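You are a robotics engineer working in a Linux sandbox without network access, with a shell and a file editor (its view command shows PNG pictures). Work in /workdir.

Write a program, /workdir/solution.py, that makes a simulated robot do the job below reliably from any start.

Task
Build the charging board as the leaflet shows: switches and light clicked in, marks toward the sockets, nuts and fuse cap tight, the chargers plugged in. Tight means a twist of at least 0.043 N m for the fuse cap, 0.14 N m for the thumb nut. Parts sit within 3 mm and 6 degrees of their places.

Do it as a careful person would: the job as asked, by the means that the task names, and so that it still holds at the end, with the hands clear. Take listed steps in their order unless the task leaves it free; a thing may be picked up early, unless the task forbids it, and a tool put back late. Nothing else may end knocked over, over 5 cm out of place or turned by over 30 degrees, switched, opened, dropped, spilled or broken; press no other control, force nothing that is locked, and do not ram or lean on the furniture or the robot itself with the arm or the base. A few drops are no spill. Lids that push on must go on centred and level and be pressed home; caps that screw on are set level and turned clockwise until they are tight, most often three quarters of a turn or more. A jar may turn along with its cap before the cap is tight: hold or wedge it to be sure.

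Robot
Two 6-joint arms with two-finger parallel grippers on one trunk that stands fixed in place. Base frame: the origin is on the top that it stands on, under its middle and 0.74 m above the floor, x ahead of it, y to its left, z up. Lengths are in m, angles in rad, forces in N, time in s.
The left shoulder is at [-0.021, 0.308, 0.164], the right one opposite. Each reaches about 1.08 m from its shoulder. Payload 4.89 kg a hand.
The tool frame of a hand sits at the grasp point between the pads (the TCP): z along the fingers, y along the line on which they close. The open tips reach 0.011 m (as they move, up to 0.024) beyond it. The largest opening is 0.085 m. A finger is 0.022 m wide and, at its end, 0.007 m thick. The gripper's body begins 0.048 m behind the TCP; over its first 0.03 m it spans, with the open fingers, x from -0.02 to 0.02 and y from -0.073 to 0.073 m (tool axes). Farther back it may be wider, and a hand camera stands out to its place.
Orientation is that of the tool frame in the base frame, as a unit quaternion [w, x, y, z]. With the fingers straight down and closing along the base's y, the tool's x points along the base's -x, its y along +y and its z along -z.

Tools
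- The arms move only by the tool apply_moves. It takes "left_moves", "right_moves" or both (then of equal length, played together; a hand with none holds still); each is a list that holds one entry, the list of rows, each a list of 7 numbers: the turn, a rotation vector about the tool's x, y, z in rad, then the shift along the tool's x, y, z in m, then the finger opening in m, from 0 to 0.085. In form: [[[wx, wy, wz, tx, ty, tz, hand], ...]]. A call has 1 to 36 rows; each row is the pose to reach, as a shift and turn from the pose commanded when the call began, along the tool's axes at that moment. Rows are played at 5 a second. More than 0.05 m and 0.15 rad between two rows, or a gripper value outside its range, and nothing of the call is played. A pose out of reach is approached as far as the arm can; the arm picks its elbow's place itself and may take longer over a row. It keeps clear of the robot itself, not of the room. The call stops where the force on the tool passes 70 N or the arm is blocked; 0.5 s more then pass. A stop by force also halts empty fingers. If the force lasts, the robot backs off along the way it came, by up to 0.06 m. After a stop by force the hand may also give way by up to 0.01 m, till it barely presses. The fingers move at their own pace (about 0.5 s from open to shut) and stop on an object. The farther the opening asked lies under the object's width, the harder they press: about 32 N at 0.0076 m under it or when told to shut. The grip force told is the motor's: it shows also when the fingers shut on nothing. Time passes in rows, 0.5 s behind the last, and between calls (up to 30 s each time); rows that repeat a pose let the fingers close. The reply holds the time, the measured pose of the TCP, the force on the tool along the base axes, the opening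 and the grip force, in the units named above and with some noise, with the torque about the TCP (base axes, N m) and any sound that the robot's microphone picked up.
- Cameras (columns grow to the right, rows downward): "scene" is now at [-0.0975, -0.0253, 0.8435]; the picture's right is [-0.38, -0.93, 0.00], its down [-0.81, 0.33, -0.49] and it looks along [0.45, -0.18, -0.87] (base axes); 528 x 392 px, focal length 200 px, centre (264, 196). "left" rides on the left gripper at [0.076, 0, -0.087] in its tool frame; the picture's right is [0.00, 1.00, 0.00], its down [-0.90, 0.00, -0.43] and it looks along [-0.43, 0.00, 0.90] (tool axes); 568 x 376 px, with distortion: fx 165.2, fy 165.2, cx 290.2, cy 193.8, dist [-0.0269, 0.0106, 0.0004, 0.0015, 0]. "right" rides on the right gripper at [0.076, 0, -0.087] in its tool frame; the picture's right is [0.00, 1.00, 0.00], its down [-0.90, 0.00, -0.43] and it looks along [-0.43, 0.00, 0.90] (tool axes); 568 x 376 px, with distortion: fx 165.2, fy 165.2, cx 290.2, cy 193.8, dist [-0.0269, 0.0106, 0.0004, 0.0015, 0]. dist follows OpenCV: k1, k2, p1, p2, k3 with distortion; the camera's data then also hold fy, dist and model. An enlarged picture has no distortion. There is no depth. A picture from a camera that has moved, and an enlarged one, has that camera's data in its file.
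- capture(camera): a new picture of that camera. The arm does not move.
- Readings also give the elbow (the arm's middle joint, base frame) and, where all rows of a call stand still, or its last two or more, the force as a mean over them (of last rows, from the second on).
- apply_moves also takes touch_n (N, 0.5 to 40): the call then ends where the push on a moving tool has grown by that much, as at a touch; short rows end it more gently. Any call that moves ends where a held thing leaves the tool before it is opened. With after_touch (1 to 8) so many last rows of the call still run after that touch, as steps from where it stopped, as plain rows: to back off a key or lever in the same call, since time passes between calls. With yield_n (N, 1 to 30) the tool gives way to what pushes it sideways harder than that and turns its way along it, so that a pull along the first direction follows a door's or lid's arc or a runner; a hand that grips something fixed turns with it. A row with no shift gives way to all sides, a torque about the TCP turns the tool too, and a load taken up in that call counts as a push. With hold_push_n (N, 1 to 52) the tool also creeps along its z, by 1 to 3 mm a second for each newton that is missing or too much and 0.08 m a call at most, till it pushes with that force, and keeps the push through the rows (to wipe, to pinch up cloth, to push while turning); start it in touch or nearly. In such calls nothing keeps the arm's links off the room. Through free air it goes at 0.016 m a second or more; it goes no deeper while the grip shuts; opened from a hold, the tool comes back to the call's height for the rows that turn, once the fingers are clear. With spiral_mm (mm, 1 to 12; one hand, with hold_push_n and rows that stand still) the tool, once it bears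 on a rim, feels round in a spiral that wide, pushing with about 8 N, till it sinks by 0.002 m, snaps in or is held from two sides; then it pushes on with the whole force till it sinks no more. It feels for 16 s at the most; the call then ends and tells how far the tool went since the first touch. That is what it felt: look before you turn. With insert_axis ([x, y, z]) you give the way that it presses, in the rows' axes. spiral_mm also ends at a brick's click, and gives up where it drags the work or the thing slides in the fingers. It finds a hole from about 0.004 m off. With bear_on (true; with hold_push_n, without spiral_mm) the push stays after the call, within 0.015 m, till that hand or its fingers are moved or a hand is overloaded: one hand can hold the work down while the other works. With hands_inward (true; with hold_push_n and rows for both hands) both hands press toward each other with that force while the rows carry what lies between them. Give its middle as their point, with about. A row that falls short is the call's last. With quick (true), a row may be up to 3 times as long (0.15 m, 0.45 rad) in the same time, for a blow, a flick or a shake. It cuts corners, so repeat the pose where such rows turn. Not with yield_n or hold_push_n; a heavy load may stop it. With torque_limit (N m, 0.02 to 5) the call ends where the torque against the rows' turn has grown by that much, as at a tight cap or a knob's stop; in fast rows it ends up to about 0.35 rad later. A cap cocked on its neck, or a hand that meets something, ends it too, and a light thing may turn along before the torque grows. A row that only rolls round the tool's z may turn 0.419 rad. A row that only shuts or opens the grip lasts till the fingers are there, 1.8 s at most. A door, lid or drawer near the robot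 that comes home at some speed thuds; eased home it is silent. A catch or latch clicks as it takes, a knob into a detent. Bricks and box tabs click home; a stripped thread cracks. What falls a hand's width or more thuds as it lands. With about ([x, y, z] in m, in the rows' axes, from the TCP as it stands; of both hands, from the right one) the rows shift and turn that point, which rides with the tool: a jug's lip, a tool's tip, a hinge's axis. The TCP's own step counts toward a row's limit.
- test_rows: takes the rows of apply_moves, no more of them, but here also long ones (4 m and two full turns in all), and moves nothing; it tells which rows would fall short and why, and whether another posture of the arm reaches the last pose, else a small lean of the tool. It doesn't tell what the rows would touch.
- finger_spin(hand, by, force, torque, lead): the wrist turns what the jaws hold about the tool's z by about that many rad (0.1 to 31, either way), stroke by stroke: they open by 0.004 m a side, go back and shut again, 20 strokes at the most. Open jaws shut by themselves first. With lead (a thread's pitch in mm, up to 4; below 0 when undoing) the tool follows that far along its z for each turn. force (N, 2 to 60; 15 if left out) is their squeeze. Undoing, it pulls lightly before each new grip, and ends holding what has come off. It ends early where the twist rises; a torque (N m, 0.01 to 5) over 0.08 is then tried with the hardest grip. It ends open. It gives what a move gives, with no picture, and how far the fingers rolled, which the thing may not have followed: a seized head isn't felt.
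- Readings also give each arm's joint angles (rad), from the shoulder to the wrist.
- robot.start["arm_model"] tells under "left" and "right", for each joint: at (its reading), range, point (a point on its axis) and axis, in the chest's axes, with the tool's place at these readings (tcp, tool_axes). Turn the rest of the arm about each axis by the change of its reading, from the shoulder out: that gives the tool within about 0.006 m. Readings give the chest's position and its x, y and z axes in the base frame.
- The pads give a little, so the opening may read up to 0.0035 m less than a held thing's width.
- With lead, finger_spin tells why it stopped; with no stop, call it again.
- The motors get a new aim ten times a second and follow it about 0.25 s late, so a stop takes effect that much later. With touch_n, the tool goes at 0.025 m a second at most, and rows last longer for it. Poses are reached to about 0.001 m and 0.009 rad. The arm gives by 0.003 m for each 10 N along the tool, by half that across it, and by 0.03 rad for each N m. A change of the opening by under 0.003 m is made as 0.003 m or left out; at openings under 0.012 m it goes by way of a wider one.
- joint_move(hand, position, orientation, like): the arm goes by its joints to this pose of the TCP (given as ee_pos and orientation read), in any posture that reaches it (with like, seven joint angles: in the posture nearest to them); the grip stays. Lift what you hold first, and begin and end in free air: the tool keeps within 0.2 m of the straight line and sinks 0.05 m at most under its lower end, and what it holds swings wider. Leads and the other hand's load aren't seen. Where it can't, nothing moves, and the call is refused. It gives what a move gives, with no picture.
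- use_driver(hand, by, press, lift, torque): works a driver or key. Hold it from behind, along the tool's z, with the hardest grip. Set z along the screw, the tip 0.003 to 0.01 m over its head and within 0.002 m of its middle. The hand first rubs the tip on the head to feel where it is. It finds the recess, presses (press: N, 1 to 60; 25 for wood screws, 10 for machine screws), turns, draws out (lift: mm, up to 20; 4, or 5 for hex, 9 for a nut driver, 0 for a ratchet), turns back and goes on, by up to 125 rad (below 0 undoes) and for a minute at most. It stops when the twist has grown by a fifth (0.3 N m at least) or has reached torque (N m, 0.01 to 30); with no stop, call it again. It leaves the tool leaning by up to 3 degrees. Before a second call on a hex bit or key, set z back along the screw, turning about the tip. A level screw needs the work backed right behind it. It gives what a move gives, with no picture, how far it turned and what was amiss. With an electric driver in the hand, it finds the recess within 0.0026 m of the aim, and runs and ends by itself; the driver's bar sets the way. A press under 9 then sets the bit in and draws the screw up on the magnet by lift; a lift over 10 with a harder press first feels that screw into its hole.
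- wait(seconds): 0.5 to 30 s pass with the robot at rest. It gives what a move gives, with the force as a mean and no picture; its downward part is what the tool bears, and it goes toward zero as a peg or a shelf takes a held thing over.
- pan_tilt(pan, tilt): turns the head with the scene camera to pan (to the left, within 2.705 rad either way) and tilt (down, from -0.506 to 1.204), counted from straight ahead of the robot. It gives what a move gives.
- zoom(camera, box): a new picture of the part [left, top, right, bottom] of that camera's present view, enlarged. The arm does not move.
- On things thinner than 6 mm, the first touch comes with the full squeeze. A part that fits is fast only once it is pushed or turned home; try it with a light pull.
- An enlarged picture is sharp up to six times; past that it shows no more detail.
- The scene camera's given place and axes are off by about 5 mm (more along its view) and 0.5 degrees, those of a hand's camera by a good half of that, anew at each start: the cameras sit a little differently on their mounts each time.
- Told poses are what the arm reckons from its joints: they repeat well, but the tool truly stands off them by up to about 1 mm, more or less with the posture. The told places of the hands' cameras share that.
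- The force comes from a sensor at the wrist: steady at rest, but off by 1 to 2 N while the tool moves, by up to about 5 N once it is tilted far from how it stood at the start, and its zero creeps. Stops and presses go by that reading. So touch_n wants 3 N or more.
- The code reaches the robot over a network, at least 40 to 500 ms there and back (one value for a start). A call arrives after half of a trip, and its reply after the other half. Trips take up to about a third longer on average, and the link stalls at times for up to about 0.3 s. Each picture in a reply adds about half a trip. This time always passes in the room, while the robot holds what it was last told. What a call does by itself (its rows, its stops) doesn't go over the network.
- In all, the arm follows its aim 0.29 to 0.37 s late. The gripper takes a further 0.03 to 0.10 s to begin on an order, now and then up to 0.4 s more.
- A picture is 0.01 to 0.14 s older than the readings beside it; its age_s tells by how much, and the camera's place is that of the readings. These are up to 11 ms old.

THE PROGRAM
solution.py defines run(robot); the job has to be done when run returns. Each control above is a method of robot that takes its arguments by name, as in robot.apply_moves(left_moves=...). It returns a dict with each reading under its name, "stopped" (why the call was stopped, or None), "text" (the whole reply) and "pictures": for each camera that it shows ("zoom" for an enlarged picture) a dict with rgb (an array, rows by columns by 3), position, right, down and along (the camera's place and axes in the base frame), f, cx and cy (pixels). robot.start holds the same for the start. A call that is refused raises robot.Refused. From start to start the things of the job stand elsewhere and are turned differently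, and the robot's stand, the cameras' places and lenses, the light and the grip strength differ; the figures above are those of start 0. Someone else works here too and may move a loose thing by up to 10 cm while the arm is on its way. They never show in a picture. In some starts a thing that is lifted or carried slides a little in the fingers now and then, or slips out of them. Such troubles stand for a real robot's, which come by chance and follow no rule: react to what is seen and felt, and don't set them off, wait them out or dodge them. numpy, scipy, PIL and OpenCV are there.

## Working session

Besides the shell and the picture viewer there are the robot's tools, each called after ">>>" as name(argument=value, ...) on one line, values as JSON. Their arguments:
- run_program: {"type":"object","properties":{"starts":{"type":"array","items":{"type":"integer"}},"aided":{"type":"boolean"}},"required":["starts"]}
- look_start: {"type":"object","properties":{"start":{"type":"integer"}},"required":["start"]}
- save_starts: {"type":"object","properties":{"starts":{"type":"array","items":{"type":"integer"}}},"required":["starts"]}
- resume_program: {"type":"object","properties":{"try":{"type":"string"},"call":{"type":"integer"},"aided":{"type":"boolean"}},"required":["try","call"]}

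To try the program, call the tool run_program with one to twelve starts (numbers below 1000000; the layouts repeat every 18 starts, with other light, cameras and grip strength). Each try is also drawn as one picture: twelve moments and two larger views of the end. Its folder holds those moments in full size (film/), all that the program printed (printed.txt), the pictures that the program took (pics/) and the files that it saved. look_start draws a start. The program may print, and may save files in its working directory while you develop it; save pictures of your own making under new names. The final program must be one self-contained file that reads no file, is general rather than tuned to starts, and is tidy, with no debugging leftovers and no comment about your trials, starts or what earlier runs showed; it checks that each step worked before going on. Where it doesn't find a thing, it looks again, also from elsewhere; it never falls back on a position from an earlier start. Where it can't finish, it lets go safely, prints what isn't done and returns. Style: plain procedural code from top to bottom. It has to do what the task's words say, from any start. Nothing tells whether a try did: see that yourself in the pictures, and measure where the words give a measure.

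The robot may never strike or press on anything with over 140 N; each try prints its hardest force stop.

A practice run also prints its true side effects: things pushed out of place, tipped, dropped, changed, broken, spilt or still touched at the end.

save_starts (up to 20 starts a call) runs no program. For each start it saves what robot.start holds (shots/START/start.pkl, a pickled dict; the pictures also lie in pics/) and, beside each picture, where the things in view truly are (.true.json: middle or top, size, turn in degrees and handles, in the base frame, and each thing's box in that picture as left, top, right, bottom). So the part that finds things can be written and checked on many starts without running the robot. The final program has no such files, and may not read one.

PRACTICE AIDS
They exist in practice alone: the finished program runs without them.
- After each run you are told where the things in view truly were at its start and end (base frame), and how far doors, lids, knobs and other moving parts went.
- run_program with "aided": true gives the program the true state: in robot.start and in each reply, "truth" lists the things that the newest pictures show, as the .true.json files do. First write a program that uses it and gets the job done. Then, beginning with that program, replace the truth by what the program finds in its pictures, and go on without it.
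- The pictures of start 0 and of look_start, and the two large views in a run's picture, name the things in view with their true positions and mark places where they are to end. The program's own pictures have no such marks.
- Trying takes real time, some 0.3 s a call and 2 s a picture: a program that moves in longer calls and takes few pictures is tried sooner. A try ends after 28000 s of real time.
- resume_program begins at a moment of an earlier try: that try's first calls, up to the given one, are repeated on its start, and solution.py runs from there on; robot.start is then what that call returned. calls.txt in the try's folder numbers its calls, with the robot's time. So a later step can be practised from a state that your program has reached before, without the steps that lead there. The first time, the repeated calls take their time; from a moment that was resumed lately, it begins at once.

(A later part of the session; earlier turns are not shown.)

```bash
cd /workdir; cat src/60_survey.py src/65_looking.py
```

```text
# ---------------------------------------------------------------- the table, seen from above

def find_table(picture):
    """Note the outline of the grey top that the robot stands on, and the wall where there is one."""
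    ground = np.stack(np.meshgrid(np.arange(-0.8, 1.4, 0.005), np.arange(-1.3, 1.3, 0.005), 0.0), axis=-1)[:, :, 0]
    pixels = project(picture, ground)
    seen = pixels_at(picture["robot"], pixels) > 8.9
    colours = pixels_at(cv2.GaussianBlur(picture["rgb"].astype(np.float32), (0, 0), 1.2), pixels)
    near = seen & (np.linalg.norm(ground, axis=2) < 0.25)
    light, warmth, green = np.moveaxis(tones(colours, np.median(colours[near], axis=0)), -1, 0)
    even = cv2.morphologyEx(light, cv2.MORPH_GRADIENT, np.ones((5, 5))) < 0.15
    grey = even & seen & (np.abs(warmth) < 0.05) & (np.abs(green) < 0.04) & (np.abs(light) < 0.6)
    grey = cv2.morphologyEx(grey.astype(np.uint8), cv2.MORPH_OPEN, np.ones((7, 7)))
    _, patches, sizes, _ = cv2.connectedComponentsWithStats(grey)
    top = ground[(grey > 0) & (sizes[patches, cv2.CC_STAT_AREA] > 400)]
    wall = ground[even & seen & (green > 0.09) & (np.linalg.norm(ground, axis=2) < 1.4)]
    if len(wall) > 2000:
        angles, distances = np.radians(np.arange(0, 360, 0.5)), np.arange(0, 1.5, 0.004)
        wrong = [np.searchsorted(np.sort(wall[::5] @ n), distances) - np.searchsorted(np.sort(top[::5] @ n), distances)
                 for n in np.stack([np.cos(angles), np.sin(angles), 0 * angles], axis=1)]
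        i, j = np.unravel_index(cv2.GaussianBlur(np.array(wrong, float), (0, 0), 2).argmin(), np.shape(wrong))
        state["room"] = [(spin(EZ, angles[i]) @ shift(distances[j] + 0.5, 0, 0), np.array([0.5, 3, 3]), 0.0)]
        top = top[top @ turn(EZ * angles[i])[:, 0] < distances[j]]
    middle, size, angle = cv2.minAreaRect(top[:, :2].astype(np.float32))
    state["table"] = (shift(*middle, 0) @ spin(EZ, np.radians(angle)), np.array(size) / 2)


def inside_table(points):
    """How far each point lies inside that part of the table which the arms reach."""
    frame, half = state["table"]
    return np.minimum(np.min(half - np.abs(carry(inverse(frame), points)[..., :2]), axis=-1),
                      0.95 - np.hypot(points[..., 0] - FOOT[0], np.abs(points[..., 1]) + FOOT[1]))


def table_spots(step, margin):
    """Points all over the table."""
    spots = np.stack(np.meshgrid(np.arange(-0.3, 1.1, step), np.arange(-1.2, 1.2, step), 0.0), axis=-1).reshape(-1, 3)
    return spots[inside_table(spots) > margin]


def clear_view(eye):
    """Move the arms to where they hide least of the table from the scene camera."""
    spots = table_spots(0.04, 0.02)
    ways = (spots - eye) / np.linalg.norm(spots - eye, axis=1, keepdims=True)
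    worth = np.exp(-np.sum((spots - spots.mean(0)) ** 2, axis=1) / 0.3)
    for hand in HANDS:
        choices = perches(hand)
        balls = link_balls(whole_arm(hand, choices)) - (*eye, 0)
        hidden = np.sum(balls[..., :3] ** 2, axis=2)[..., None] - (balls[..., :3] @ ways.T) ** 2 < (balls[..., 3:] + 0.01) ** 2
        costs = hidden.any(1) @ worth + 0.15 * effort(choices, posture(hand)) ** 2
        any(perch(hand, choices[k]) for k in np.argsort(costs)[:5])


def overview(times=3):
    """The whole table in one fine picture, pieced together from enlarged views of the scene camera."""
    middle = table_spots(0.05, 0).mean(0) - state["eye"]["scene"]
    call("pan_tilt", pan=float(np.arctan2(middle[1], middle[0])), tilt=1.2)
    clear_view(state["eye"]["scene"])
    raw = call("capture", camera="scene")["pictures"]["scene"]
    wide = prepare("scene", raw)
    find_table(wide)
    size = np.array(raw["rgb"].shape[1::-1])
    spots = table_spots(0.02, 0)
    pixels = np.clip(project(wide, np.vstack([spots, spots + 0.05 * EZ])), 0, size)
    coarse = cv2.resize(raw["rgb"], None, fx=times, fy=times, interpolation=cv2.INTER_CUBIC).astype(np.float32)
    fine, tile = coarse.copy(), size // times
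    for top in np.arange(pixels[:, 1].min(), pixels[:, 1].max(), tile[1] - 2):
        band = pixels[(pixels[:, 1] >= top) & (pixels[:, 1] <= top + tile[1]), 0]
        for left in np.arange(band.min(), band.max(), tile[0] - 2):
            corner = np.minimum((left, top), size - tile).astype(int)
            part = call("zoom", camera="scene", box=[*corner.tolist(), *(corner + tile).tolist()])["pictures"]["zoom"]
            scale = times * raw["f"] / part["f"]
            warp = np.array([[scale, 0, times * raw["cx"] - scale * part["cx"]], [0, scale, times * raw["cy"] - scale * part["cy"]]])
            warp[:, 2] += (scale - 1) / 2
            patch_ = cv2.warpAffine(np.dstack([part["rgb"], np.ones(part["rgb"].shape[:2])]).astype(np.float32), warp, tuple(size * times))
            covered = patch_[..., 3] > 0.999
            fine[covered] = patch_[covered, :3] * np.median((coarse[covered] + 1) / (patch_[covered, :3] + 1), axis=0)
    return prepare("scene", dict(raw, rgb=fine, f=times * raw["f"], cx=times * raw["cx"], cy=times * raw["cy"]))


def find_missing(picture, tries):
    """Add what a wide picture shows of the things that are not known yet."""
    for kind in LARGE:
        picture.pop("tones", None)
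        discover(picture, [kind], 3)
    picture.pop("tones", None)
    discover(picture, [kind for kind in COUNTS if kind not in LARGE + ("fuse",)], tries)
    if state["fuse in stand"]:
        for stand in of_kind("stand")[:not of_kind("fuse")]:
            state["things"].append({"kind": "fuse", "T": raised(stand["T"], 0.004), "on": stand})
    else:
        discover(picture, ["fuse"], tries)


def update_from(picture):
    """Bring the list of things up to date with the picture of the whole table."""
    for thing in list(state["things"]):
        if "on" not in thing and thing["kind"] not in ("leaflet", "base") and in_view(picture, thing) > 0.5:
            trial = dict(thing)
            fit([picture], [(trial, flat())], 0.003, all_but(thing))
            if support(picture, trial, all_but(thing)) < 0.5:
                forget(thing)
    find_missing(picture, 14)


def survey():
    """Look over the whole table with the scene camera."""
    state["overview"] = overview()
    update_from(state["overview"])
    state["cruise"] = CRUISE if of_kind("leaflet") else 0.3


def begin(robot):
    state.update(robot=robot, reply={}, tool={}, eye={}, mount={}, things=[], held={}, room=[], cruise=0.3, adjusted=[], busy=None,
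                 barred={hand: [] for hand in HANDS}, lost=[])
    state["fuse in stand"] = True
    note_reply(robot.start)
    for camera, raw in robot.start["pictures"].items():
        state["mount"][camera] = np.eye(4)
        state["eye"][camera] = raw["position"] if camera == "scene" else inverse(tool(camera)) @ told_view(raw)
    state["opening"] = {hand: gap(hand) for hand in HANDS}
    find_table(prepare("scene", robot.start["pictures"]["scene"]))


# ---------------------------------------------------------------- looking closely

DOWN = spin(EY, PI)


def board():
    return of_kind("base")[0]


def viewpoints(hand, point, distance, leans):
    """Tool poses that point at a place from this distance, and their postures."""
    turns = np.arange(12) * PI / 6
    tools = np.array([pose(point) @ spin(EZ, a) @ spin(EY, lean) @ DOWN @ spin(EZ, b) @ shift(0, 0, -distance)
                      for lean in leans for a in turns for b in (turns[::3] if lean else [0])])
    gaps = transit_slack(hand, postures(hand, tools), hand_balls(WIDEST), None, boxes_of(state["things"]), stump(other(hand)))
    return tools[gaps > 0.002], postures(hand, tools[gaps > 0.002])


def reconcile(pictures, top):
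    """Shift the board, and the camera on its mount, till the pictures agree on where the board is."""
    camera, terms, offsets = pictures[0]["camera"], [np.diag([0.01, 0.01, 0.3, 0.3, 0.3])], [np.zeros(5)]
    for picture in pictures:
        T = view(picture)
        ray = middle_of(top) - T[:3, 3]
        terms.append(np.hstack([np.eye(2), np.outer(ray[:2] / ray[2], T[2, :3]) - T[:2, :3]]))
        offsets.append((scan(picture, top, flat(0.04, 0.03), 0.003, parts_on(top)) - top["T"])[:2, 3])
    change = np.linalg.lstsq(np.vstack(terms), np.concatenate(offsets), rcond=None)[0]
    place(top, shift(*change[:2], 0) @ top["T"])
    state["mount"][camera] = state["mount"][camera] @ pose(change[2:])
    for error in (0.012, 0.008, 0.004):
        fit(pictures, [(top, flat())], error, state["things"], mount=0.003)


def adjust_camera(hand):
    """Find how a hand's camera truly sits on its mount, from several views of the board."""
    top, pictures, taken = board(), [], []
    for x, lean in ((-0.12, 0.0), (0.12, 0.45), (0.0, 0.45), (-0.12, 0.45)):
        tools, stances = viewpoints(hand, carry(top["T"], (x, 0, 0.02)), 0.16, (lean, 0.6))
        if len(tools):
            novelty = [min([apart(T, before)[1] for before in taken] + [1.6]) for T in tools]
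            taken.append(tools[np.argmin(effort(stances, posture(hand)) - 3 * np.array(novelty) - 3 * (-tools[:, 2, 2] > 0.85))])
            travel(hand, taken[-1])
            pictures.append(take(hand, outline(top, 0.02)))
    if len(pictures) < 2:
        raise RuntimeError(f"the {hand} hand cannot look at the board")
    before = top["T"]
    reconcile(pictures, top)
    if min(support(picture, top, state["things"]) for picture in pictures) < 0.7:
        place(top, before)
        state["mount"][hand] = np.eye(4)
        raise RuntimeError("the views of the board do not agree")
    state["adjusted"].append(hand)
    if len(state["adjusted"]) == 1:
        adjust_scene(top["T"] @ inverse(before))


def adjust_scene(change):
    """Set the scene camera right, and all that it showed, now that the base has been shifted to its true place."""
    picture, base = state["overview"], board()
    state["mount"]["scene"] = inverse(picture["told"]) @ change @ view(picture)
    rest = [thing for thing in all_but(base) if "on" not in thing]
    for thing in rest:
        place(thing, change @ thing["T"])
    fit([picture], [(base, flat(0, 0))] + [(thing, flat()) for thing in rest if thing["kind"] != "leaflet"], 0.003, state["things"], mount=0.003)


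def wide_view(hand):
    return take(hand, carry(tool(hand) @ state["eye"][hand], [(-1, -1, 0.1), (1, 1, 0.1)]))


def follow_up(picture, thing, error):
    """Fit a large thing to a picture, also if it is somewhat more than error off; tells whether the picture bears it out."""
    before = thing["T"]
    for slide, swing in ((0, 0), (0.03, 0.15)):
        if slide:
            place(thing, scan(picture, thing, flat(slide, swing), 0.002, state["things"]))
        fit([picture], [(thing, flat())], error, state["things"])
        if support(picture, thing, state["things"]) > 0.6:
            return True
        place(thing, before)
    return False


def inspect(hand, thing):
    """Look at a loose thing from where the hand is, and note how it truly lies; tells whether it is there."""
    thing = thing.get("on", thing)
    picture = take(hand, outline(thing, 0.04))
    others = all_but(thing, *parts_on(thing))
    for neighbour in others:
        if "on" not in neighbour and neighbour["kind"] != "leaflet" and in_view(picture, neighbour) > 0.4:
            before = neighbour["T"]
            fit([picture], [(neighbour, flat(0.003, 0.03))], 0.003, state["things"])
            if support(picture, neighbour, state["things"]) < 0.75:
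                place(neighbour, before)
    pixel = project(picture, middle_of(thing))
    guesses = [guess for top in tops_at(picture, pixel) for guess in guesses_for(thing["kind"], top)]
    likely = dict(thing, T=scan(picture, thing, flat(0.012, 0.15), 0.002, others))
    found = identify(picture, pixel, guesses, 0.02, others, [likely])
    if found:
        place(thing, found["T"])
    return bool(found)


def loose(kind):
    """The known things of a kind that are not on the board."""
    return [thing for thing in of_kind(kind) if thing.get("on", thing)["kind"] != "base" or kind == "base"]


def go_and_look(point):
    """Bring the nearer hand's camera over a place, and note what is new there."""
    views = [(effort(stance, posture(hand)) + 5 * T[2, 2] + 10 * (hand not in state["adjusted"]), hand, T) for hand in HANDS
             for T, stance in zip(*viewpoints(hand, point, 0.16, (0, 0.5)))]
    if views:
        _, hand, goal = min(views, key=lambda choice: choice[0])
        state["opening"][hand] = WIDEST
        travel(hand, goal)
        find_missing(wide_view(hand), 6)


def search(kind):
    """Look for a thing: where one was lost, then over the whole table, then closely from place to place."""
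    while state["lost"] and not loose(kind):
        go_and_look(state["lost"].pop())
    if not loose(kind):
        survey()
    spots = table_spots(0.16, 0.05)
    hidden = pixels_at(state["overview"]["robot"], project(state["overview"], spots)[None])[0] < 8.9
    middle = np.mean([thing["T"][:3, 3] for thing in state["things"]] or spots, axis=0)
    for point in spots[np.argsort(np.linalg.norm(spots - middle, axis=1) - 0.25 * hidden)][:24]:
        if loose(kind):
            return
        go_and_look(point)
    if not loose(kind):
        raise LookupError(f"no {kind} is to be found")
```

```bash
cd /workdir; cat src/70_planning.py src/75_handling.py src/80_fitting.py src/90_run.py
```

```text
# ---------------------------------------------------------------- choosing grips
# A move tells the hand, the grip (the thing's pose in the tool frame), the width pinched, the opening before that,
# the tool's pose for picking, and the pose (relative to the carrier, if any) in which the thing is to end.

# What the fingers pinch to shift a thing (mm): its widths along x and y, and from where to where along its z.
BODY = {"socket": (50, 50, 1, 18), "main switch": (34, 38, 1, 29), "small switch": (22, 38, 1, 29),
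        "pilot light": (13.7, 13.7, 1, 31), "thumb nut": (22, 22, 7, 17), "fuse": (5.5, 5.5, 0, 25),
        "fuse cap": (24, 24, 1, 17), "white charger": (42, 44, 4, 30), "black charger": (42, 44, 4, 30)}
# What they pinch to fit it: the widths along x and y, and where the finger tips may end, the best place first.
HEAD = {"socket": (44.1, 44.1, [(0, 0, 20.5)]), "main switch": (34, 38, [(0, 0, 21)]), "small switch": (22, 38, [(0, 0, 21)]),
        "pilot light": (0, 13.7, [(0, 0, 22)]), "cover": (0, 12, [(0, -4.5, 14.3), (25, -4.5, 14.3)]),
        "thumb nut": (0, 22, [(0, 0, 10)]), "fuse": (0, 5.5, [(0, 0, 19)]), "fuse cap": (0, 24, [(0, 0, 7)]),
        **dict.fromkeys(CHARGERS, (42, 44, [(0, 0, 12), (0, 0, 18)]))}
RELEASE = 0.005
FINGER_ROOM = 0.002


def grip_on(across, toward, tip, width):
    """The grip whose fingers close along across, point toward, and end at tip, all in the thing's frame."""
    return inverse(pose(tip - toward * tip_reach(width), np.column_stack([np.cross(across, toward), across, toward])))


def same_poses(kind, T):
    """The poses in which a thing cannot be told from how it is; a round one that lies gets a level y axis."""
    if kind not in ROUND:
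        return [T]
    if abs(T[2, 2]) > 0.7:
        return [T @ spin(EZ, k * PI / 6) for k in range(12)]
    return [T @ spin(EZ, np.arctan2(T[2, 1], T[2, 0]))]


def hand_room(hand, tools, opening, boxes):
    """The slack of the hand at each of these poses, and on its way straight down to them."""
    tools, gaps = np.array(tools), np.ones(len(tools))
    for height in (0, 0.04, 0.09):
        left = gaps > 0
        stances = postures(hand, raised(tools[left], height))
        gaps[left] = np.minimum(gaps[left], slack(hand, stances, hand_balls(opening), boxes, stump(other(hand)), FINGER_ROOM))
    return gaps


def discomfort(gaps):
    """What it costs to have only so much slack."""
    return 1000 * np.maximum(0.003 - gaps, 0)


def picks(thing, hand, grip, width, T):
    """The ways in which a hand can take a thing with this grip."""
    tools = np.array([start @ inverse(grip) for start in T])
    boxes = boxes_of(state["things"] if "real" not in thing else all_but(thing["real"]))
    for play_, penalty in ((0.016, 0), (0.009, 2)):
        gaps = hand_room(hand, tools, width + play_, boxes)
        if gaps.max() > 0:
            return [{"hand": hand, "grip": grip, "width": width, "opening": width + play_, "pick": pick,
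                     "cost": penalty + discomfort(room) + 0.7 * effort(posture(hand), stance) + 3 * (hand != state["busy"])}
                    for pick, stance, room in zip(tools, postures(hand, tools), gaps) if room > 0]
    return []


def seatings(kind, carrier, seat):
    """The hands, grips and seats with which such a thing can be fitted from above."""
    *widths, tips = HEAD[kind]
    seats = np.array(same_poses(kind, seat))
    results = []
    for hand in HANDS:
        for across, width in zip((EX, EY, -EX, -EY), MM * np.array(widths * 2)):
            for tip in tips if width and (kind not in ROUND or across[1] > 0) else ():
                grip = grip_on(across, -EZ, MM * np.array(tip), width)
                tools = carrier["T"] @ seats @ inverse(grip)
                gaps = hand_room(hand, tools, width + RELEASE, boxes_of(all_but(*loose(kind))))
                if gaps.max() > 0:
                    results.append((hand, grip, width, seats[gaps > 0], postures(hand, tools[gaps > 0]), discomfort(gaps[gaps > 0])))
                    break
    return results


def final_move(thing, carrier, ways):
    """The best move that takes a thing from where it stands to its seat, or None."""
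    moves = []
    for hand, grip, width, seats, stances, costs in ways if thing["T"][2, 2] > 0.95 else ():
        for move in picks(thing, hand, grip, width, same_poses(thing["kind"], thing["T"])):
            total = costs + effort(stances, postures(hand, move["pick"])) + 0.5 * np.abs(stances[:, 5]) + 8 * stances[:, 1]
            moves.append(dict(move, final=True, carrier=carrier, target=seats[total.argmin()], cost=move["cost"] + total.min()))
    return min(moves, key=lambda move: move["cost"], default=None)


def pinch_point(kind, across, toward, ups):
    """Where the finger tips best end on a thing that rests with each of ups upward, and the share of it that they cover."""
    wide_x, wide_y, low, high = np.array(BODY[kind]) * MM
    side, half = np.cross(across, EZ), 0.0 if kind in ROUND else (wide_y if across[0] else wide_x) / 2 - 0.002
    face = grid(np.linspace(-half, half, 9), np.linspace(low, high, 15)).reshape(-1, 2) @ [side, EZ]
    tips = grid(np.arange(-0.025, 0.0251, MM), np.arange(low - 0.01, high + 0.01, MM)).reshape(-1, 2) @ [side, EZ]
    edge = np.cross(across, toward)
    for up in ups:
        floor = (MODELS[kind]["points"][0] @ up).min()
        tips = tips[tips @ up - 0.011 * abs(edge @ up) > floor + FINGER_ROOM + 0.0006]
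    if not len(tips):
        return None, 0.0
    offsets = face - tips[:, None]
    covered = (np.abs(offsets @ edge) < 0.0105) & (offsets @ toward < -0.0005) & (offsets @ toward > -0.026)
    merit = covered.mean(1) - 5 * np.linalg.norm(covered @ face / np.maximum(covered.sum(1), 1)[:, None] - face.mean(0), axis=1)
    return tips[merit.argmax()], covered[merit.argmax()].mean()


def resting_places(thing, rest):
    """Free places where a thing can be set down, turned as rest is: the carrier, if any, and the poses relative to it."""
    kind, real = thing["kind"], thing.get("real", thing)
    turned = np.array([spin(EZ, k * PI / 8) @ rest for k in range(16)])
    if kind in CHARGERS and rest[2, 2] > 0.9:
        pins = np.vstack(MODELS[kind]["points"][-3:]) @ turned[:, 1, :3].T
        turned[:, 1, 3] = -(pins.max(0) + pins.min(0)) / 2
        carrier, spots = of_kind("rack")[0], np.array([(x, 0, RACK_TOP) for x in np.arange(-0.1, 0.101, 0.02)])
        world, needed = carry(carrier["T"], spots), 0.008
    else:
        turned = np.array([rested(kind, T) for T in turned])
        carrier, spots, needed = None, table_spots(0.04, 0.07), 0.025
        world = spots
    balls = np.column_stack([world + 0.015 * EZ, np.full(len(world), MODELS[kind]["radius"] * 0.85)])
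    free = box_gaps(balls[:, None], boxes_of(all_but(real, carrier)) + MAST) > needed
    return carrier, np.array([pose(spot_) @ T for spot_ in spots[free] for T in turned]).reshape(-1, 4, 4)


def shifting_moves(thing, goal, upright):
    """Moves that set a thing down elsewhere, if so asked only upright, the best first."""
    kind, starts = thing["kind"], same_poses(thing["kind"], thing["T"])
    up, real = starts[0][2, :3], thing.get("real", thing)
    moves = []
    for across, width in zip((EX, EY, -EX, -EY), MM * np.array(BODY[kind][:2] * 2)):
        if abs(across @ up) > 0.3 or (len(starts) > 1 and across[1] <= 0):
            continue
        for then in (EZ,) if upright else (EZ, np.cross(across, EZ), np.cross(EZ, across)):
            if then @ up < -0.5:
                continue
            rest = pose(rotation=np.array([np.cross(across, then), across, then]))
            carrier, targets = resting_places(thing, rest)
            frame = carrier["T"] if carrier else np.eye(4)
            middle = -(up + then) / np.linalg.norm(up + then)
            for lean in (0, 0.5, -0.5, 0.8, -0.8) if then @ up > 0.5 else (0, 0.13, -0.13, 0.26, -0.26):
                toward = turn(across * lean) @ middle
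                toward -= across * (across @ toward)
                tip, cover = pinch_point(kind, across, toward, (up, then))
                if cover < 0.15 or not len(targets):
                    continue
                grip = grip_on(across, toward, tip, width)
                for hand in HANDS:
                    for move in sorted(picks(thing, hand, grip, width, starts), key=lambda move: move["cost"])[:1]:
                        tools = frame @ targets @ inverse(grip)
                        stances = postures(hand, tools)
                        to_foot = np.hypot(tools[:, 0, 3] - FOOT[0], np.abs(tools[:, 1, 3]) + FOOT[1])
                        costs = (move["cost"] + effort(stances, postures(hand, move["pick"])) + 2 * abs(lean) - 2 * cover
                                 + 5 * np.linalg.norm(tools[:, :2, 3] - goal[:2, 3], axis=1) + 60 * np.maximum(0.26 - to_foot, 0))
                        order = np.argsort(costs)
                        order = order[arm(hand, stances[order])[2]]
                        order = order[np.unique(np.geomspace(10, len(order) + 9, 150).astype(int) - 10)] if len(order) else order
                        gaps = hand_room(hand, tools[order], width + 0.012, boxes_of(all_but(real)))
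                        moves += [dict(move, final=False, carrier=carrier, target=targets[k], cost=costs[k] + discomfort(room))
                                  for k, room in zip(order, gaps) if room > 0]
    return sorted(moves, key=lambda move: move["cost"])


def end_pose(move):
    return move["carrier"]["T"] @ move["target"] if move["carrier"] else move["target"]


def plan(thing, carrier, seat):
    """The first move of the shortest way to bring a thing to its seat on the carrier, or None."""
    def first_move(thing_, stops):
        if not stops:
            return final_move(thing_, carrier, ways)
        moves = shifting_moves(thing_, carrier["T"] @ seat, stops == 1)
        for k in np.unique(np.geomspace(1, len(moves), 30 if stops == 1 else 6).astype(int) - 1) if moves else ():
            if first_move({"kind": thing["kind"], "T": end_pose(moves[k]), "real": thing}, stops - 1):
                return moves[k]
        return None

    ways = seatings(thing["kind"], carrier, seat)
    for stops in range(3 if thing["kind"] in BODY else 1) if ways else ():
        move = first_move(thing, stops)
        if move:
            return move
    return None


# ---------------------------------------------------------------- taking and setting down

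def look_at(thing, move):
    """Bring a hand over a thing, for this move if there is one, and see how the thing lies; gives the hand."""
    if move:
        hand, goal = move["hand"], raised(move["pick"], 0.03)
    else:
        views = [(effort(stance, posture(hand)) + 5 * T[2, 2], hand, T) for hand in HANDS
                 for T, stance in zip(*viewpoints(hand, middle_of(thing), 0.13, (0, 0.5)))]
        if not views:
            raise RuntimeError(f"no hand gets near the {thing['kind']}")
        _, hand, goal = min(views, key=lambda choice: choice[0])
    if hand not in state["adjusted"]:
        adjust_camera(hand)
    state["opening"][hand] = max(move["opening"], 0.045) if move else WIDEST
    travel(hand, goal)
    if not inspect(hand, thing):
        lose(thing.get("on", thing))
        raise RuntimeError(f"the {thing['kind']} is not where it was seen")
    return hand


def lose(thing):
    state["lost"].append(middle_of(thing) * (1, 1, 0))
    forget(thing)


def take_up(thing, move, seat):
    """Grip a thing on its way to its seat; gives the move that it was gripped for."""
    for _ in range(4):
        hand = look_at(thing, move)
        move = plan(thing, board(), seat)
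        if not move:
            raise RuntimeError(f"no grip is free on the {thing['kind']}")
        distance, angle = apart(tool(hand), raised(move["pick"], tool(hand)[2, 3] - move["pick"][2, 3]))
        if move["hand"] == hand and distance < 0.02 and angle < 0.3 and accepted(hand, line(tool(hand), move["pick"])):
            break
    else:
        raise RuntimeError(f"the {thing['kind']} looks different from each side")
    state["opening"][hand] = move["opening"]
    if lower(hand, move["pick"]) > 0.003:
        lift(hand, 0.04)
        raise RuntimeError(f"something is in the way at the {thing['kind']}")
    set_fingers(hand, 0)
    if not -0.004 < gap(hand) - move["width"] < 0.002:
        set_fingers(hand, move["opening"])
        lift(hand, 0.04)
        raise RuntimeError(f"the fingers missed the {thing['kind']}")
    grip = move["grip"].copy()
    grip[::2, 3] = (inverse(tool(hand)) @ move["pick"] @ grip)[::2, 3]
    if thing.pop("on", None):
        state["fuse in stand"] = False
    thing.update(grip=grip, T=tool(hand) @ grip, move=move)
    state["held"][hand] = thing
    fit([take(hand, outline(thing, 0.015))], [(thing, in_hand(hand, 0.0001, 0.004))], 0.002, all_but(thing))
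    return move


def still_held(hand):
    return gap(hand) > 0.6 * state["held"][hand]["move"]["width"]


def let_go(hand, play_):
    """Open the fingers by so much and draw them up off the thing."""
    thing = state["held"].pop(hand)
    set_fingers(hand, max(thing["move"]["width"], gap(hand)) + play_)
    play(hand, line(tool(hand), raised(tool(hand), 0.045)))


def in_hand(hand, slide, swing):
    """The freedom of a held thing, which may have slid and swung between the pads."""
    return np.diag([max(slide, 0.002), 0.001, slide, 0.003, swing, 0.005]) @ np.kron(np.eye(2), tool(hand)[:3, :3].T)


def sight(hand, move):
    """Look at the held thing and at what it goes onto, and note how both truly lie."""
    thing, carrier = state["held"][hand], move["carrier"]
    picture = take(hand, np.vstack([outline(thing, 0.015), outline(dict(thing, T=end_pose(move)), 0.035)]))
    if not still_held(hand):
        raise RuntimeError(f"the {thing['kind']} has slipped out")
    before, others = thing["T"], all_but(thing)
    fit([picture], [(thing, in_hand(hand, 0.0001, 0.004))], 0.002, others)
    if apart(before, thing["T"])[0] > 0.001 or support(picture, thing, others) < 0.6:
        place(thing, before)
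        place(thing, scan(picture, thing, in_hand(hand, 0.012, 0.35)[::2], 0.001, others))
        fit([picture], [(thing, in_hand(hand, 0.003, 0.1))], 0.002, others)
    if carrier and not follow_up(picture, carrier, 0.004):
        raise RuntimeError(f"the {carrier['kind']} is not where it was seen")


def aim(move):
    """The tool's pose with which the held thing is where it is to end."""
    return end_pose(move) @ inverse(state["held"][move["hand"]]["grip"])


def set_down(move):
    """Carry the held thing to its resting place and leave it there."""
    hand = move["hand"]
    travel(hand, aim(move))
    sight(hand, move)
    if lower(hand, raised(aim(move), -0.002), 3.0) > 0.006:
        raise RuntimeError("the resting place is taken")
    thing = state["held"][hand]
    let_go(hand, 0.012)
    place(thing, end_pose(move))


def put_back(hand):
    """Leave what a hand holds where it was taken from, or else on what lies under it."""
    thing = state["held"][hand]
    spot_ = thing["move"]["pick"]
    try:
        if still_held(hand):
            travel(hand, spot_)
    except RuntimeError:
        spot_ = raised(tool(hand), -tool(hand)[2, 3])
    if still_held(hand):
        lower(hand, raised(spot_, -0.002), 3.0)
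    if not still_held(hand):
        lose(thing)
    let_go(hand, 0.012)


# ---------------------------------------------------------------- fitting parts to the board

def height_left(move):
    """How far the held thing stands above its seat."""
    return tool(move["hand"])[2, 3] - aim(move)[2, 3]


def press(hand, force, **options):
    """Push along the fingers; tells whether something clicked."""
    play(hand, [tool(hand)] * 10, hold_push_n=force, **options)
    return "snap" in state["reply"]["text"]


def enter(move, depth):
    """Line the held thing up over its seat, which takes it this deep, and feel it in."""
    hand = move["hand"]
    travel(hand, raised(aim(move), depth + 0.01))
    sight(hand, move)
    for spiral in (3, 4, 5):
        lower(hand, raised(aim(move), depth + 0.003))
        sight(hand, move)
        lower(hand, raised(aim(move), -0.003), 4.0)
        if height_left(move) > depth - 0.003:
            press(hand, 8, spiral_mm=spiral)
        if height_left(move) < depth - 0.003 and still_held(hand):
            return
        lift(hand, 0.008)
    raise RuntimeError(f"the {state['held'][hand]['kind']} does not go in")


def tighten(hand, torque):
    """Screw the held thing down; tells whether its twist rose to the torque."""
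    for _ in range(4):
        reply = call("finger_spin", hand=hand, by=12.0, force=20.0, torque=torque, lead=1.0)
        if reply["stopped"] or "twist" in reply["text"]:
            return True
    return False


def standing_proud(hand, thing, seat):
    """Look at a part on the board: how far its highest point is over its place, or None if it is not seen there."""
    base = board()
    play(hand, line(tool(hand), raised(tool(hand), 0.01)) * 3, 0.06)
    picture = take(hand, outline(thing, 0.03))
    follow_up(picture, base, 0.002)
    place(thing, base["T"] @ seat)
    trial = dict(thing, T=scan(picture, thing, np.array([[0, 0, 0.016, 0, 0, 0]]), 0.0005, all_but(thing)))
    fit([picture], [(trial, np.diag([0.0003, 0.0003, 0.005, 0.01, 0.01, 0.01]))], 0.002, all_but(thing))
    if support(picture, trial, all_but(thing)) < 0.5:
        return None
    return (outline(trial) - outline(thing))[:, 2].max()


def fit_in(move, depth, force, torque):
    """Bring the held thing to its seat and push or screw it home."""
    hand = move["hand"]
    thing = state["held"][hand]
    enter(move, depth)
    press(hand, force)
    if torque:
        tighten(hand, torque)
    let_go(hand, RELEASE)
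    standing_proud(hand, thing, move["target"])
    thing["on"] = board()


# ---------------------------------------------------------------- the job

# The leaflet's steps: the part, its seat on the base (mm), how deep it goes in (mm), the push (N) and the twist (N m).
STEPS = [("socket", (x, 33, 18), 18, 8, 0) for x in COLUMNS]
STEPS += [("main switch", (-112, -37, 18), 18, 25, 0)] + [("small switch", (x, -37, 18), 18, 25, 0) for x in COLUMNS]
STEPS += [("pilot light", (-157, -45, 18), 18, 22, 0), ("cover", (0, 0, 36), 18, 8, 0)]
STEPS += [("thumb nut", (x, y, 44), 10, 4, 0.2) for x, y in STUDS]
STEPS += [("fuse", (*HOLDER, 33), 16, 4, 0), ("fuse cap", (*HOLDER, 44), 14, 4, 0.07)]
STEPS += [(kind, (x, 33, 48), 22, 30, 0) for kind, x in zip(CHARGERS + CHARGERS[::-1], COLUMNS)]


def choose(kind, seat):
    """The loose thing of this kind to take next, and its first move if one is free."""
    if not loose(kind):
        search(kind)
    things = sorted(loose(kind), key=lambda thing: thing.get("tries", 0) + np.linalg.norm(thing["T"][:3, 3] - board()["T"][:3, 3]))
    for thing in things:
        move = plan(thing, board(), seat)
        if move:
            return thing, move
    return things[0], None


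def do_step(kind, seat, depth, force, torque):
    """Find such a part, turn it upright if need be, and fit it; tells whether that worked."""
    seat = shift(*MM * np.array(seat))
    for _ in range(12):
        thing = {}
        try:
            thing, move = choose(kind, seat)
            move = take_up(thing, move, seat)
            if not move["final"]:
                set_down(move)
                thing["tries"] = thing.get("tries", 0) - 1
                continue
            fit_in(move, depth * MM, force, torque)
            return True
        except (RuntimeError, state["robot"].Refused) as trouble:
            print(f"{kind}: {trouble}")
            thing["tries"] = thing.get("tries", 0) + 1
            for hand in list(state["held"]):
                put_back(hand)
    return False


def run(robot):
    begin(robot)
    search("base")
    for step in STEPS:
        if not do_step(*step):
            break
    for hand in HANDS:
        back_off(hand)
```

```bash
cd /workdir; cat dev/debug.py dev/e7.py dev/ed.py; cat tmp/dry.py; ls runs; cat tmp/lg.sh
```

```text
# ---------------------------------------------------------------- dev hooks
import pickle, time, copy, traceback
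np.set_printoptions(precision=4, suppress=True, linewidth=170)
DEV = {"n": 0, "t0": time.time(), "truth": {}}
_call = call
def call(control, **arguments):
    t = time.time()
    r = _call(control, **arguments)
    short = {k: (len(v[0]) if k.endswith("_moves") else v) for k, v in arguments.items()}
    extra = ""
    for h in HANDS:
        if (h + "_moves" in arguments or arguments.get("hand") == h) and control != "test_rows":
            extra = f"p={np.array(r[h+'_ee_pos'])} F={r[h+'_contact_force']} M={r[h+'_moment']} o={r[h+'_opening']} g={r[h+'_gripper_force']}"
    known = ("time_s", "left_", "right_", "chest", "head")
    words = " | ".join(l for l in r["text"].splitlines() if l.strip() and not l.startswith(known) and "joints allow a turn" not in l)
    DEV["n"] += 1
    with open("log.txt", "a") as f:
        f.write(f"[{DEV['n']}] t={r['time_s']} real={time.time()-DEV['t0']:.0f} {control} {short} {extra} {'STOP '+str(r['stopped']) if r['stopped'] else ''} {words[:700] if control not in ('zoom','capture') else ''}\n")
    if r.get("truth"):
        DEV["truth_now"] = r["truth"]
    return r
def note(*a):
    with open("log.txt", "a") as f:
        print("   ", *a, file=f)
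def dump(name, **what):
    st = {k: v for k, v in state.items() if k not in ("robot", "reply", "overview")}
    st["reply"] = {k: v for k, v in state["reply"].items() if k != "pictures"}
    def slim(p):
        return dict(p, root=None, rgb=cv2.imencode(".png", np.clip(p["rgb"], 0, 255).round().astype(np.uint8))[1], robot=cv2.imencode(".png", (p["robot"] * 5000).astype(np.uint16))[1], tones=None, grain=None)
    what = {k: slim(v) if isinstance(v, dict) and "rgb" in v else v for k, v in what.items()}
    pickle.dump(dict(what, state=st, truth=DEV.get("truth_now")), open(name + ".pkl", "wb"))

def rel(T, to=None):
    L = T if to is None else inverse(to) @ T
    return f"{(L[:3,3]*1e3).round(2)} rot {np.degrees(turn_vector(L)).round(2)}"
def draw(p, things=None):
    im = np.clip(p["rgb"], 0, 255).astype(np.uint8).copy()
    im = cv2.resize(im, None, fx=1.5, fy=1.5, interpolation=cv2.INTER_CUBIC)
    for t in (state["things"] if things is None else things):
        P, _, st = visible_edges(p, t, state["things"], most=1500)
        for (u, v), s in zip(project(p, carry(t["T"], P)), st):
            cv2.circle(im, (int(round((u + .5) * 1.5 - .5)), int(round((v + .5) * 1.5 - .5))), 0, (0, 255, 0) if np.linalg.norm(s) > 1.5 else (255, 0, 255), -1)
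    return im
def show(name, p=None):
    t = time.process_time()
    cv2.imwrite(f"{DEV['n']:04d}_{name}.jpg", draw(DEV["picture"] if p is None else p)[..., ::-1])
_take = take
def take(hand, points):
    DEV["picture"] = _take(hand, points)
    return DEV["picture"]
_inspect = inspect
def inspect(hand, thing):
    before = thing["T"]; st = copy.deepcopy(state["things"]); DEV["picture"] = None
    ok = _inspect(hand, thing)
    note("inspect", thing["kind"], ok, "at", middle_of(thing), "up", thing["T"][2, :3].round(1), "moved", rel(thing["T"], before), "sup %.2f" % support(DEV["picture"], thing, state["things"]))
    show("inspect"); dump(f"{DEV['n']:04d}_inspect", picture=DEV["picture"], before=st, index=[t is thing for t in state["things"]].index(True))
    return ok
_sight = sight
def sight(hand, move):
    thing = state["held"][hand]; g = thing["grip"]; c = move["carrier"] and move["carrier"]["T"]; st = copy.deepcopy(state["things"])
    try:
        return _sight(hand, move)
    finally:
        note("sight", thing["kind"], "in hand", rel(thing["grip"] @ inverse(g), None), "sup %.2f" % support(DEV["picture"], thing, state["things"]),
             "" if c is None else "carrier moved " + rel(move["carrier"]["T"], c) + " sup %.2f" % support(DEV["picture"], move["carrier"], state["things"]))
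        show("sight"); dump(f"{DEV['n']:04d}_sight", picture=DEV["picture"], before=st, move=move)
_plan = plan
def plan(thing, carrier, seat):
    t = time.process_time(); m = _plan(thing, carrier, seat)
    note("plan", thing["kind"], middle_of(thing), "%.1fs" % (time.process_time() - t), m and (m["hand"], "FINAL" if m["final"] else end_pose(m)[:3, 3].round(3).tolist(), "tilt %.0f" % np.degrees(np.arccos(-m["pick"][2, 2].clip(-1, 1))), "up then %.0f" % end_pose(m)[2, 2], "w %.0f o %.0f cost %.1f" % (m["width"] * 1e3, m["opening"] * 1e3, m["cost"])))
    return m
_adjust = adjust_camera
def adjust_camera(hand):
    _adjust(hand)
    note("mount", hand, rel(state["mount"][hand]), "scene", rel(state["mount"]["scene"]), "base", rel(of_kind("base")[0]["T"]))
    show("adjust")
_survey = survey
def survey():
    _survey()
    note("survey missing", {k: COUNTS[k] - len(of_kind(k)) for k in COUNTS if len(of_kind(k)) < COUNTS[k]})
    show("survey", state["overview"]); dump(f"{DEV['n']:04d}_survey", picture=state["overview"])
def checkpoint(name):
    st = {k: v for k, v in state.items() if k not in ("robot", "reply")}
    st["overview"] = dict(st["overview"], rgb=None, root=None, tones=None, grain=None, robot=st["overview"]["robot"].astype(np.float16)) if state["adjusted"] else st["overview"]
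    st["reply"] = {k: v for k, v in state["reply"].items() if k != "pictures"}
    pickle.dump(dict(state=st, n=DEV["n"], pictures=state["robot"].start["pictures"]), open(f"cp_{name}.pkl", "wb")); note("CHECKPOINT", name, "call", DEV["n"])
def resume(robot, f):
    d = pickle.load(open(f, "rb")); state.update(d["state"]); state["robot"] = robot; DEV["n"] = d["n"]
    robot.start["pictures"] = d["pictures"]; state["overview"]["robot"] = np.float32(state["overview"]["robot"])
_fit = fit
def fit(pictures, loose, error, others, mount=0.0):
    if mount and len(pictures) > 1:
        dump(f"{DEV['n']:04d}_bundle", **{f"p{i}": p for i, p in enumerate(pictures)})
    _fit(pictures, loose, error, others, mount)

def true_near(thing):
    c = [t for t in DEV.get("truth_now") or [] if t["name"].split()[-1] in thing["kind"] or t["name"].split()[0] in thing["kind"]]
    if not c: return ""
    t = min(c, key=lambda t: np.linalg.norm(t["centre"] - middle_of(thing)))
    return f"TRUE d={((t['centre'] - middle_of(thing)) * 1e3).round(1)} z={t['foot_top_z']} tilt={t['tilt']}"
_proud = standing_proud
def standing_proud(hand, thing, seat):
    r = _proud(hand, thing, seat)
    note("proud", thing["kind"], r and round(r * 1e3, 1), "sup %.2f" % support(DEV["picture"], thing, state["things"]), true_near(thing))
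    show("done"); dump(f"{DEV['n']:04d}_done", picture=DEV["picture"], index=[t is thing for t in state["things"]].index(True), seat=seat)
    return r
_press = press
def press(hand, force, **options):
    r = _press(hand, force, **options); m = state["held"][hand]["move"]
    note("off", rel(state["held"][hand]["T"], end_pose(m)))
    return r
_lower = lower
def lower(hand, goal, touch=5.0):
    r = _lower(hand, goal, touch)
    if hand in state["held"] and state["reply"]["stopped"]:
        note("off", rel(state["held"][hand]["T"], end_pose(state["held"][hand]["move"])))
    return r
_take_up = take_up
def take_up(thing, move, seat):
    m = _take_up(thing, move, seat)
    note("took", thing["kind"], "in hand", rel(thing["grip"] @ inverse(m["grip"])), "sup %.2f" % support(DEV["picture"], thing, state["things"]), true_near(thing))
    show("took"); dump(f"{DEV['n']:04d}_took", picture=DEV["picture"])
    return m
_find_missing = find_missing
def find_missing(picture, tries):
    n = list(state["things"]); _find_missing(picture, tries)
    if picture["camera"] != "scene":
        note("found", [(t["kind"], middle_of(t).round(3).tolist()) for t in state["things"] if not any(t is o for o in n)])
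        show("wide", picture); dump(f"{DEV['n']:04d}_wide", picture=picture, before=n)
_print = print
def print(*a, **k):
    _print(*a, **k)
    if not k: note("PRINT", *a)
_do_step = do_step
def do_step(*step):
    i = STEPS.index(step); note("STEP", i, step); checkpoint(str(i))
    try:
        return _do_step(*step)
    except Exception:
        note("CRASH", traceback.format_exc()); raise
def run(robot):
    begin(robot)
    search("base")
    for step in STEPS:
        try:
            do_step(*step)
        except Exception as e:
            print("crash", repr(e))
            for hand in list(state["held"]):
                thing = state["held"][hand]; let_go(hand, 0.01); forget(thing)
    for hand in HANDS:
        back_off(hand)
def sub(f,a,b):
    f='/workdir/src/'+f if not f.startswith(('/','dev','tmp')) else f
    s=open(f).read(); assert s.count(a)==1,(f,a,s.count(a)); open(f,'w').write(s.replace(a,b))
def cut(f,a,b,new):
    """replace from marker a up to (not including) marker b"""
    f='/workdir/src/'+f if not f.startswith(('/','dev','tmp')) else f
    s=open(f).read(); assert s.count(a)==1,(f,a,s.count(a)); i=s.index(a); j=len(s) if b is None else s.index(b,i+1); open(f,'w').write(s[:i]+new+s[j:])
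exec(open('/workdir/dev/off.py').read())
import os
cv2.setNumThreads(1)
V=os.environ.get('V')
class Fake:
    class Refused(Exception): pass
    def __init__(s): s.T=dict(state['tool']); s.o=dict(state['opening']); s.w=0; s.rows=0
    def reply(s):
        r={'text':'twist snap','stopped':None}
        for h in HANDS:
            x,y,z,w=Rotation.from_matrix(s.T[h][:3,:3]).as_quat(); r.update({h+'_ee_pos':s.T[h][:3,3],h+'_orientation':[w,x,y,z],h+'_opening':s.o[h]})
        return r
    def apply_moves(s,**k):
        for h in HANDS:
            if h+'_moves' in k:
                row=np.array(k[h+'_moves'][0][-1]); s.T[h]=s.T[h]@pose(row[3:6],turn(row[:3])); s.o[h]=row[6] or s.w; s.rows+=len(k[h+'_moves'][0])+3
        return s.reply()
    def test_rows(s,**k): return s.reply()
    def finger_spin(s,**k): return s.reply()
inspect=lambda h,t:True
sight=lambda h,m:None
take=lambda *a:None
fit=lambda *a,**k:None
standing_proud=lambda *a:0
def adjust_camera(h): state['adjusted'].append(h)
def search(kind): raise EOFError('missing '+kind)
_plan=plan
def plan(thing,c,seat):
    t=time.process_time(); key=(id(thing),thing['T'].tobytes(),seat.tobytes(),len(state['barred']['left']),len(state['barred']['right']),thing.get('tries'))
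    if key not in memo:
        m=memo[key]=_plan(thing,c,seat); dt=time.process_time()-t; T['plan']+=dt
        if V or not m or dt>8: print('   plan',thing['kind'],middle_of(thing).round(3),'%.1fs'%dt,m and (m["hand"], "FINAL" if m["final"] else end_pose(m)[:3, 3].round(3).tolist(), "tilt %.0f" % np.degrees(np.arccos(-m["pick"][2, 2].clip(-1, 1))), "up then %.0f" % end_pose(m)[2, 2], "w %.0f o %.0f cost %.1f" % (m["width"] * 1e3, m["opening"] * 1e3, m["cost"])),flush=True)
    m=memo[key]
    if m: state['robot'].w=m['width']
    return m
_travel=travel
def travel(h,g):
    t=time.process_time()
    try: _travel(h,g)
    finally:
        dt=time.process_time()-t; T['travel']+=dt
        if dt>6: print('   travel',h,g[:3,3].round(3),'%.1fs'%dt,flush=True)
_take_up=take_up
def take_up(thing,move,seat):
    if move is None:
        pickle.dump(dict(state={k:v for k,v in state.items() if k!='robot'},thing=thing,seat=seat),open(f'tmp/st/fail_{n}_{thing["kind"].replace(" ","")}.pkl','wb')); raise EOFError('no plan')
    m=_take_up(thing,move,seat); T['picks']+=1; T[m['hand']]+=1; return m
for n in map(int,sys.argv[1:]):
    state.clear(); state.update(pickle.load(open(f'tmp/st/{n}.pkl','rb'))); state.update(cruise=CRUISE,lost=[],busy=None,barred={h:[] for h in HANDS},adjusted=[]); state['fuse in stand']=True
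    for t in of_kind('fuse cap'): t['T']=shift(*t['T'][:2,3],0)
    state['robot']=Fake(); memo={}; T=dict(plan=0,travel=0,picks=0,left=0,right=0); print('layout',n,flush=True)
    for step in STEPS:
        try: ok=do_step(*step)
        except EOFError as e: ok=False; print('  ',e)
        if not ok:
            print('   FAILED',step,flush=True)
            for t in loose(step[0])[:1]: t['T']=board()['T']@shift(*MM*np.array(step[1])); t['on']=board()
    print('  done',{k:round(v) for k,v in T.items()},'rows s',state['robot'].rows/5,flush=True)
002_start1
003_start3
004_start3
005_start3
006_start3
007_start3
008_start3
009_start8
009_start9
010_start0
010_start11
010_start5
010_start7
010_start8
010_start9
011_start5
011_start8
012_start8
013_start5
013_start8
014_start11
014_start5
014_start8
015_start11
015_start5
015_start9
016_start5
017_start19
017_start20
017_start21
017_start22
017_start24
017_start28
017_start30
017_start31
017_start32
017_start33
017_start34
017_start35
018_start0
018_start4
018_start9
#!/bin/bash
# compact log view: lg.sh run from to
awk -v a=${2:-1} -v b=${3:-99999} '/^\[[0-9]+\]/{n=substr($1,2)+0} n>=a && n<=b' /workdir/runs/$1/log.txt | grep -v -E "zoom|test_rows \{[^}]*\}   every|capture|CHECKPOINT" | sed -E "s/ real=[0-9]+//; s/apply_moves \{'(l|r)[a-z]+_moves': ([0-9]+)/\1\2/; s/'//g; s/ +/ /g; s/the commanded pose is now the measured one//g; s/STOP stopped in row ([0-9]+) \([a-z]+ hand\): the force on the tool changed by as much as was asked.*as the tool got/TOUCH row \1/; s/ M=\[[^]]*\]/${M:+&}/" | cut -c1-${W:-230} | head -${N:-80}
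```

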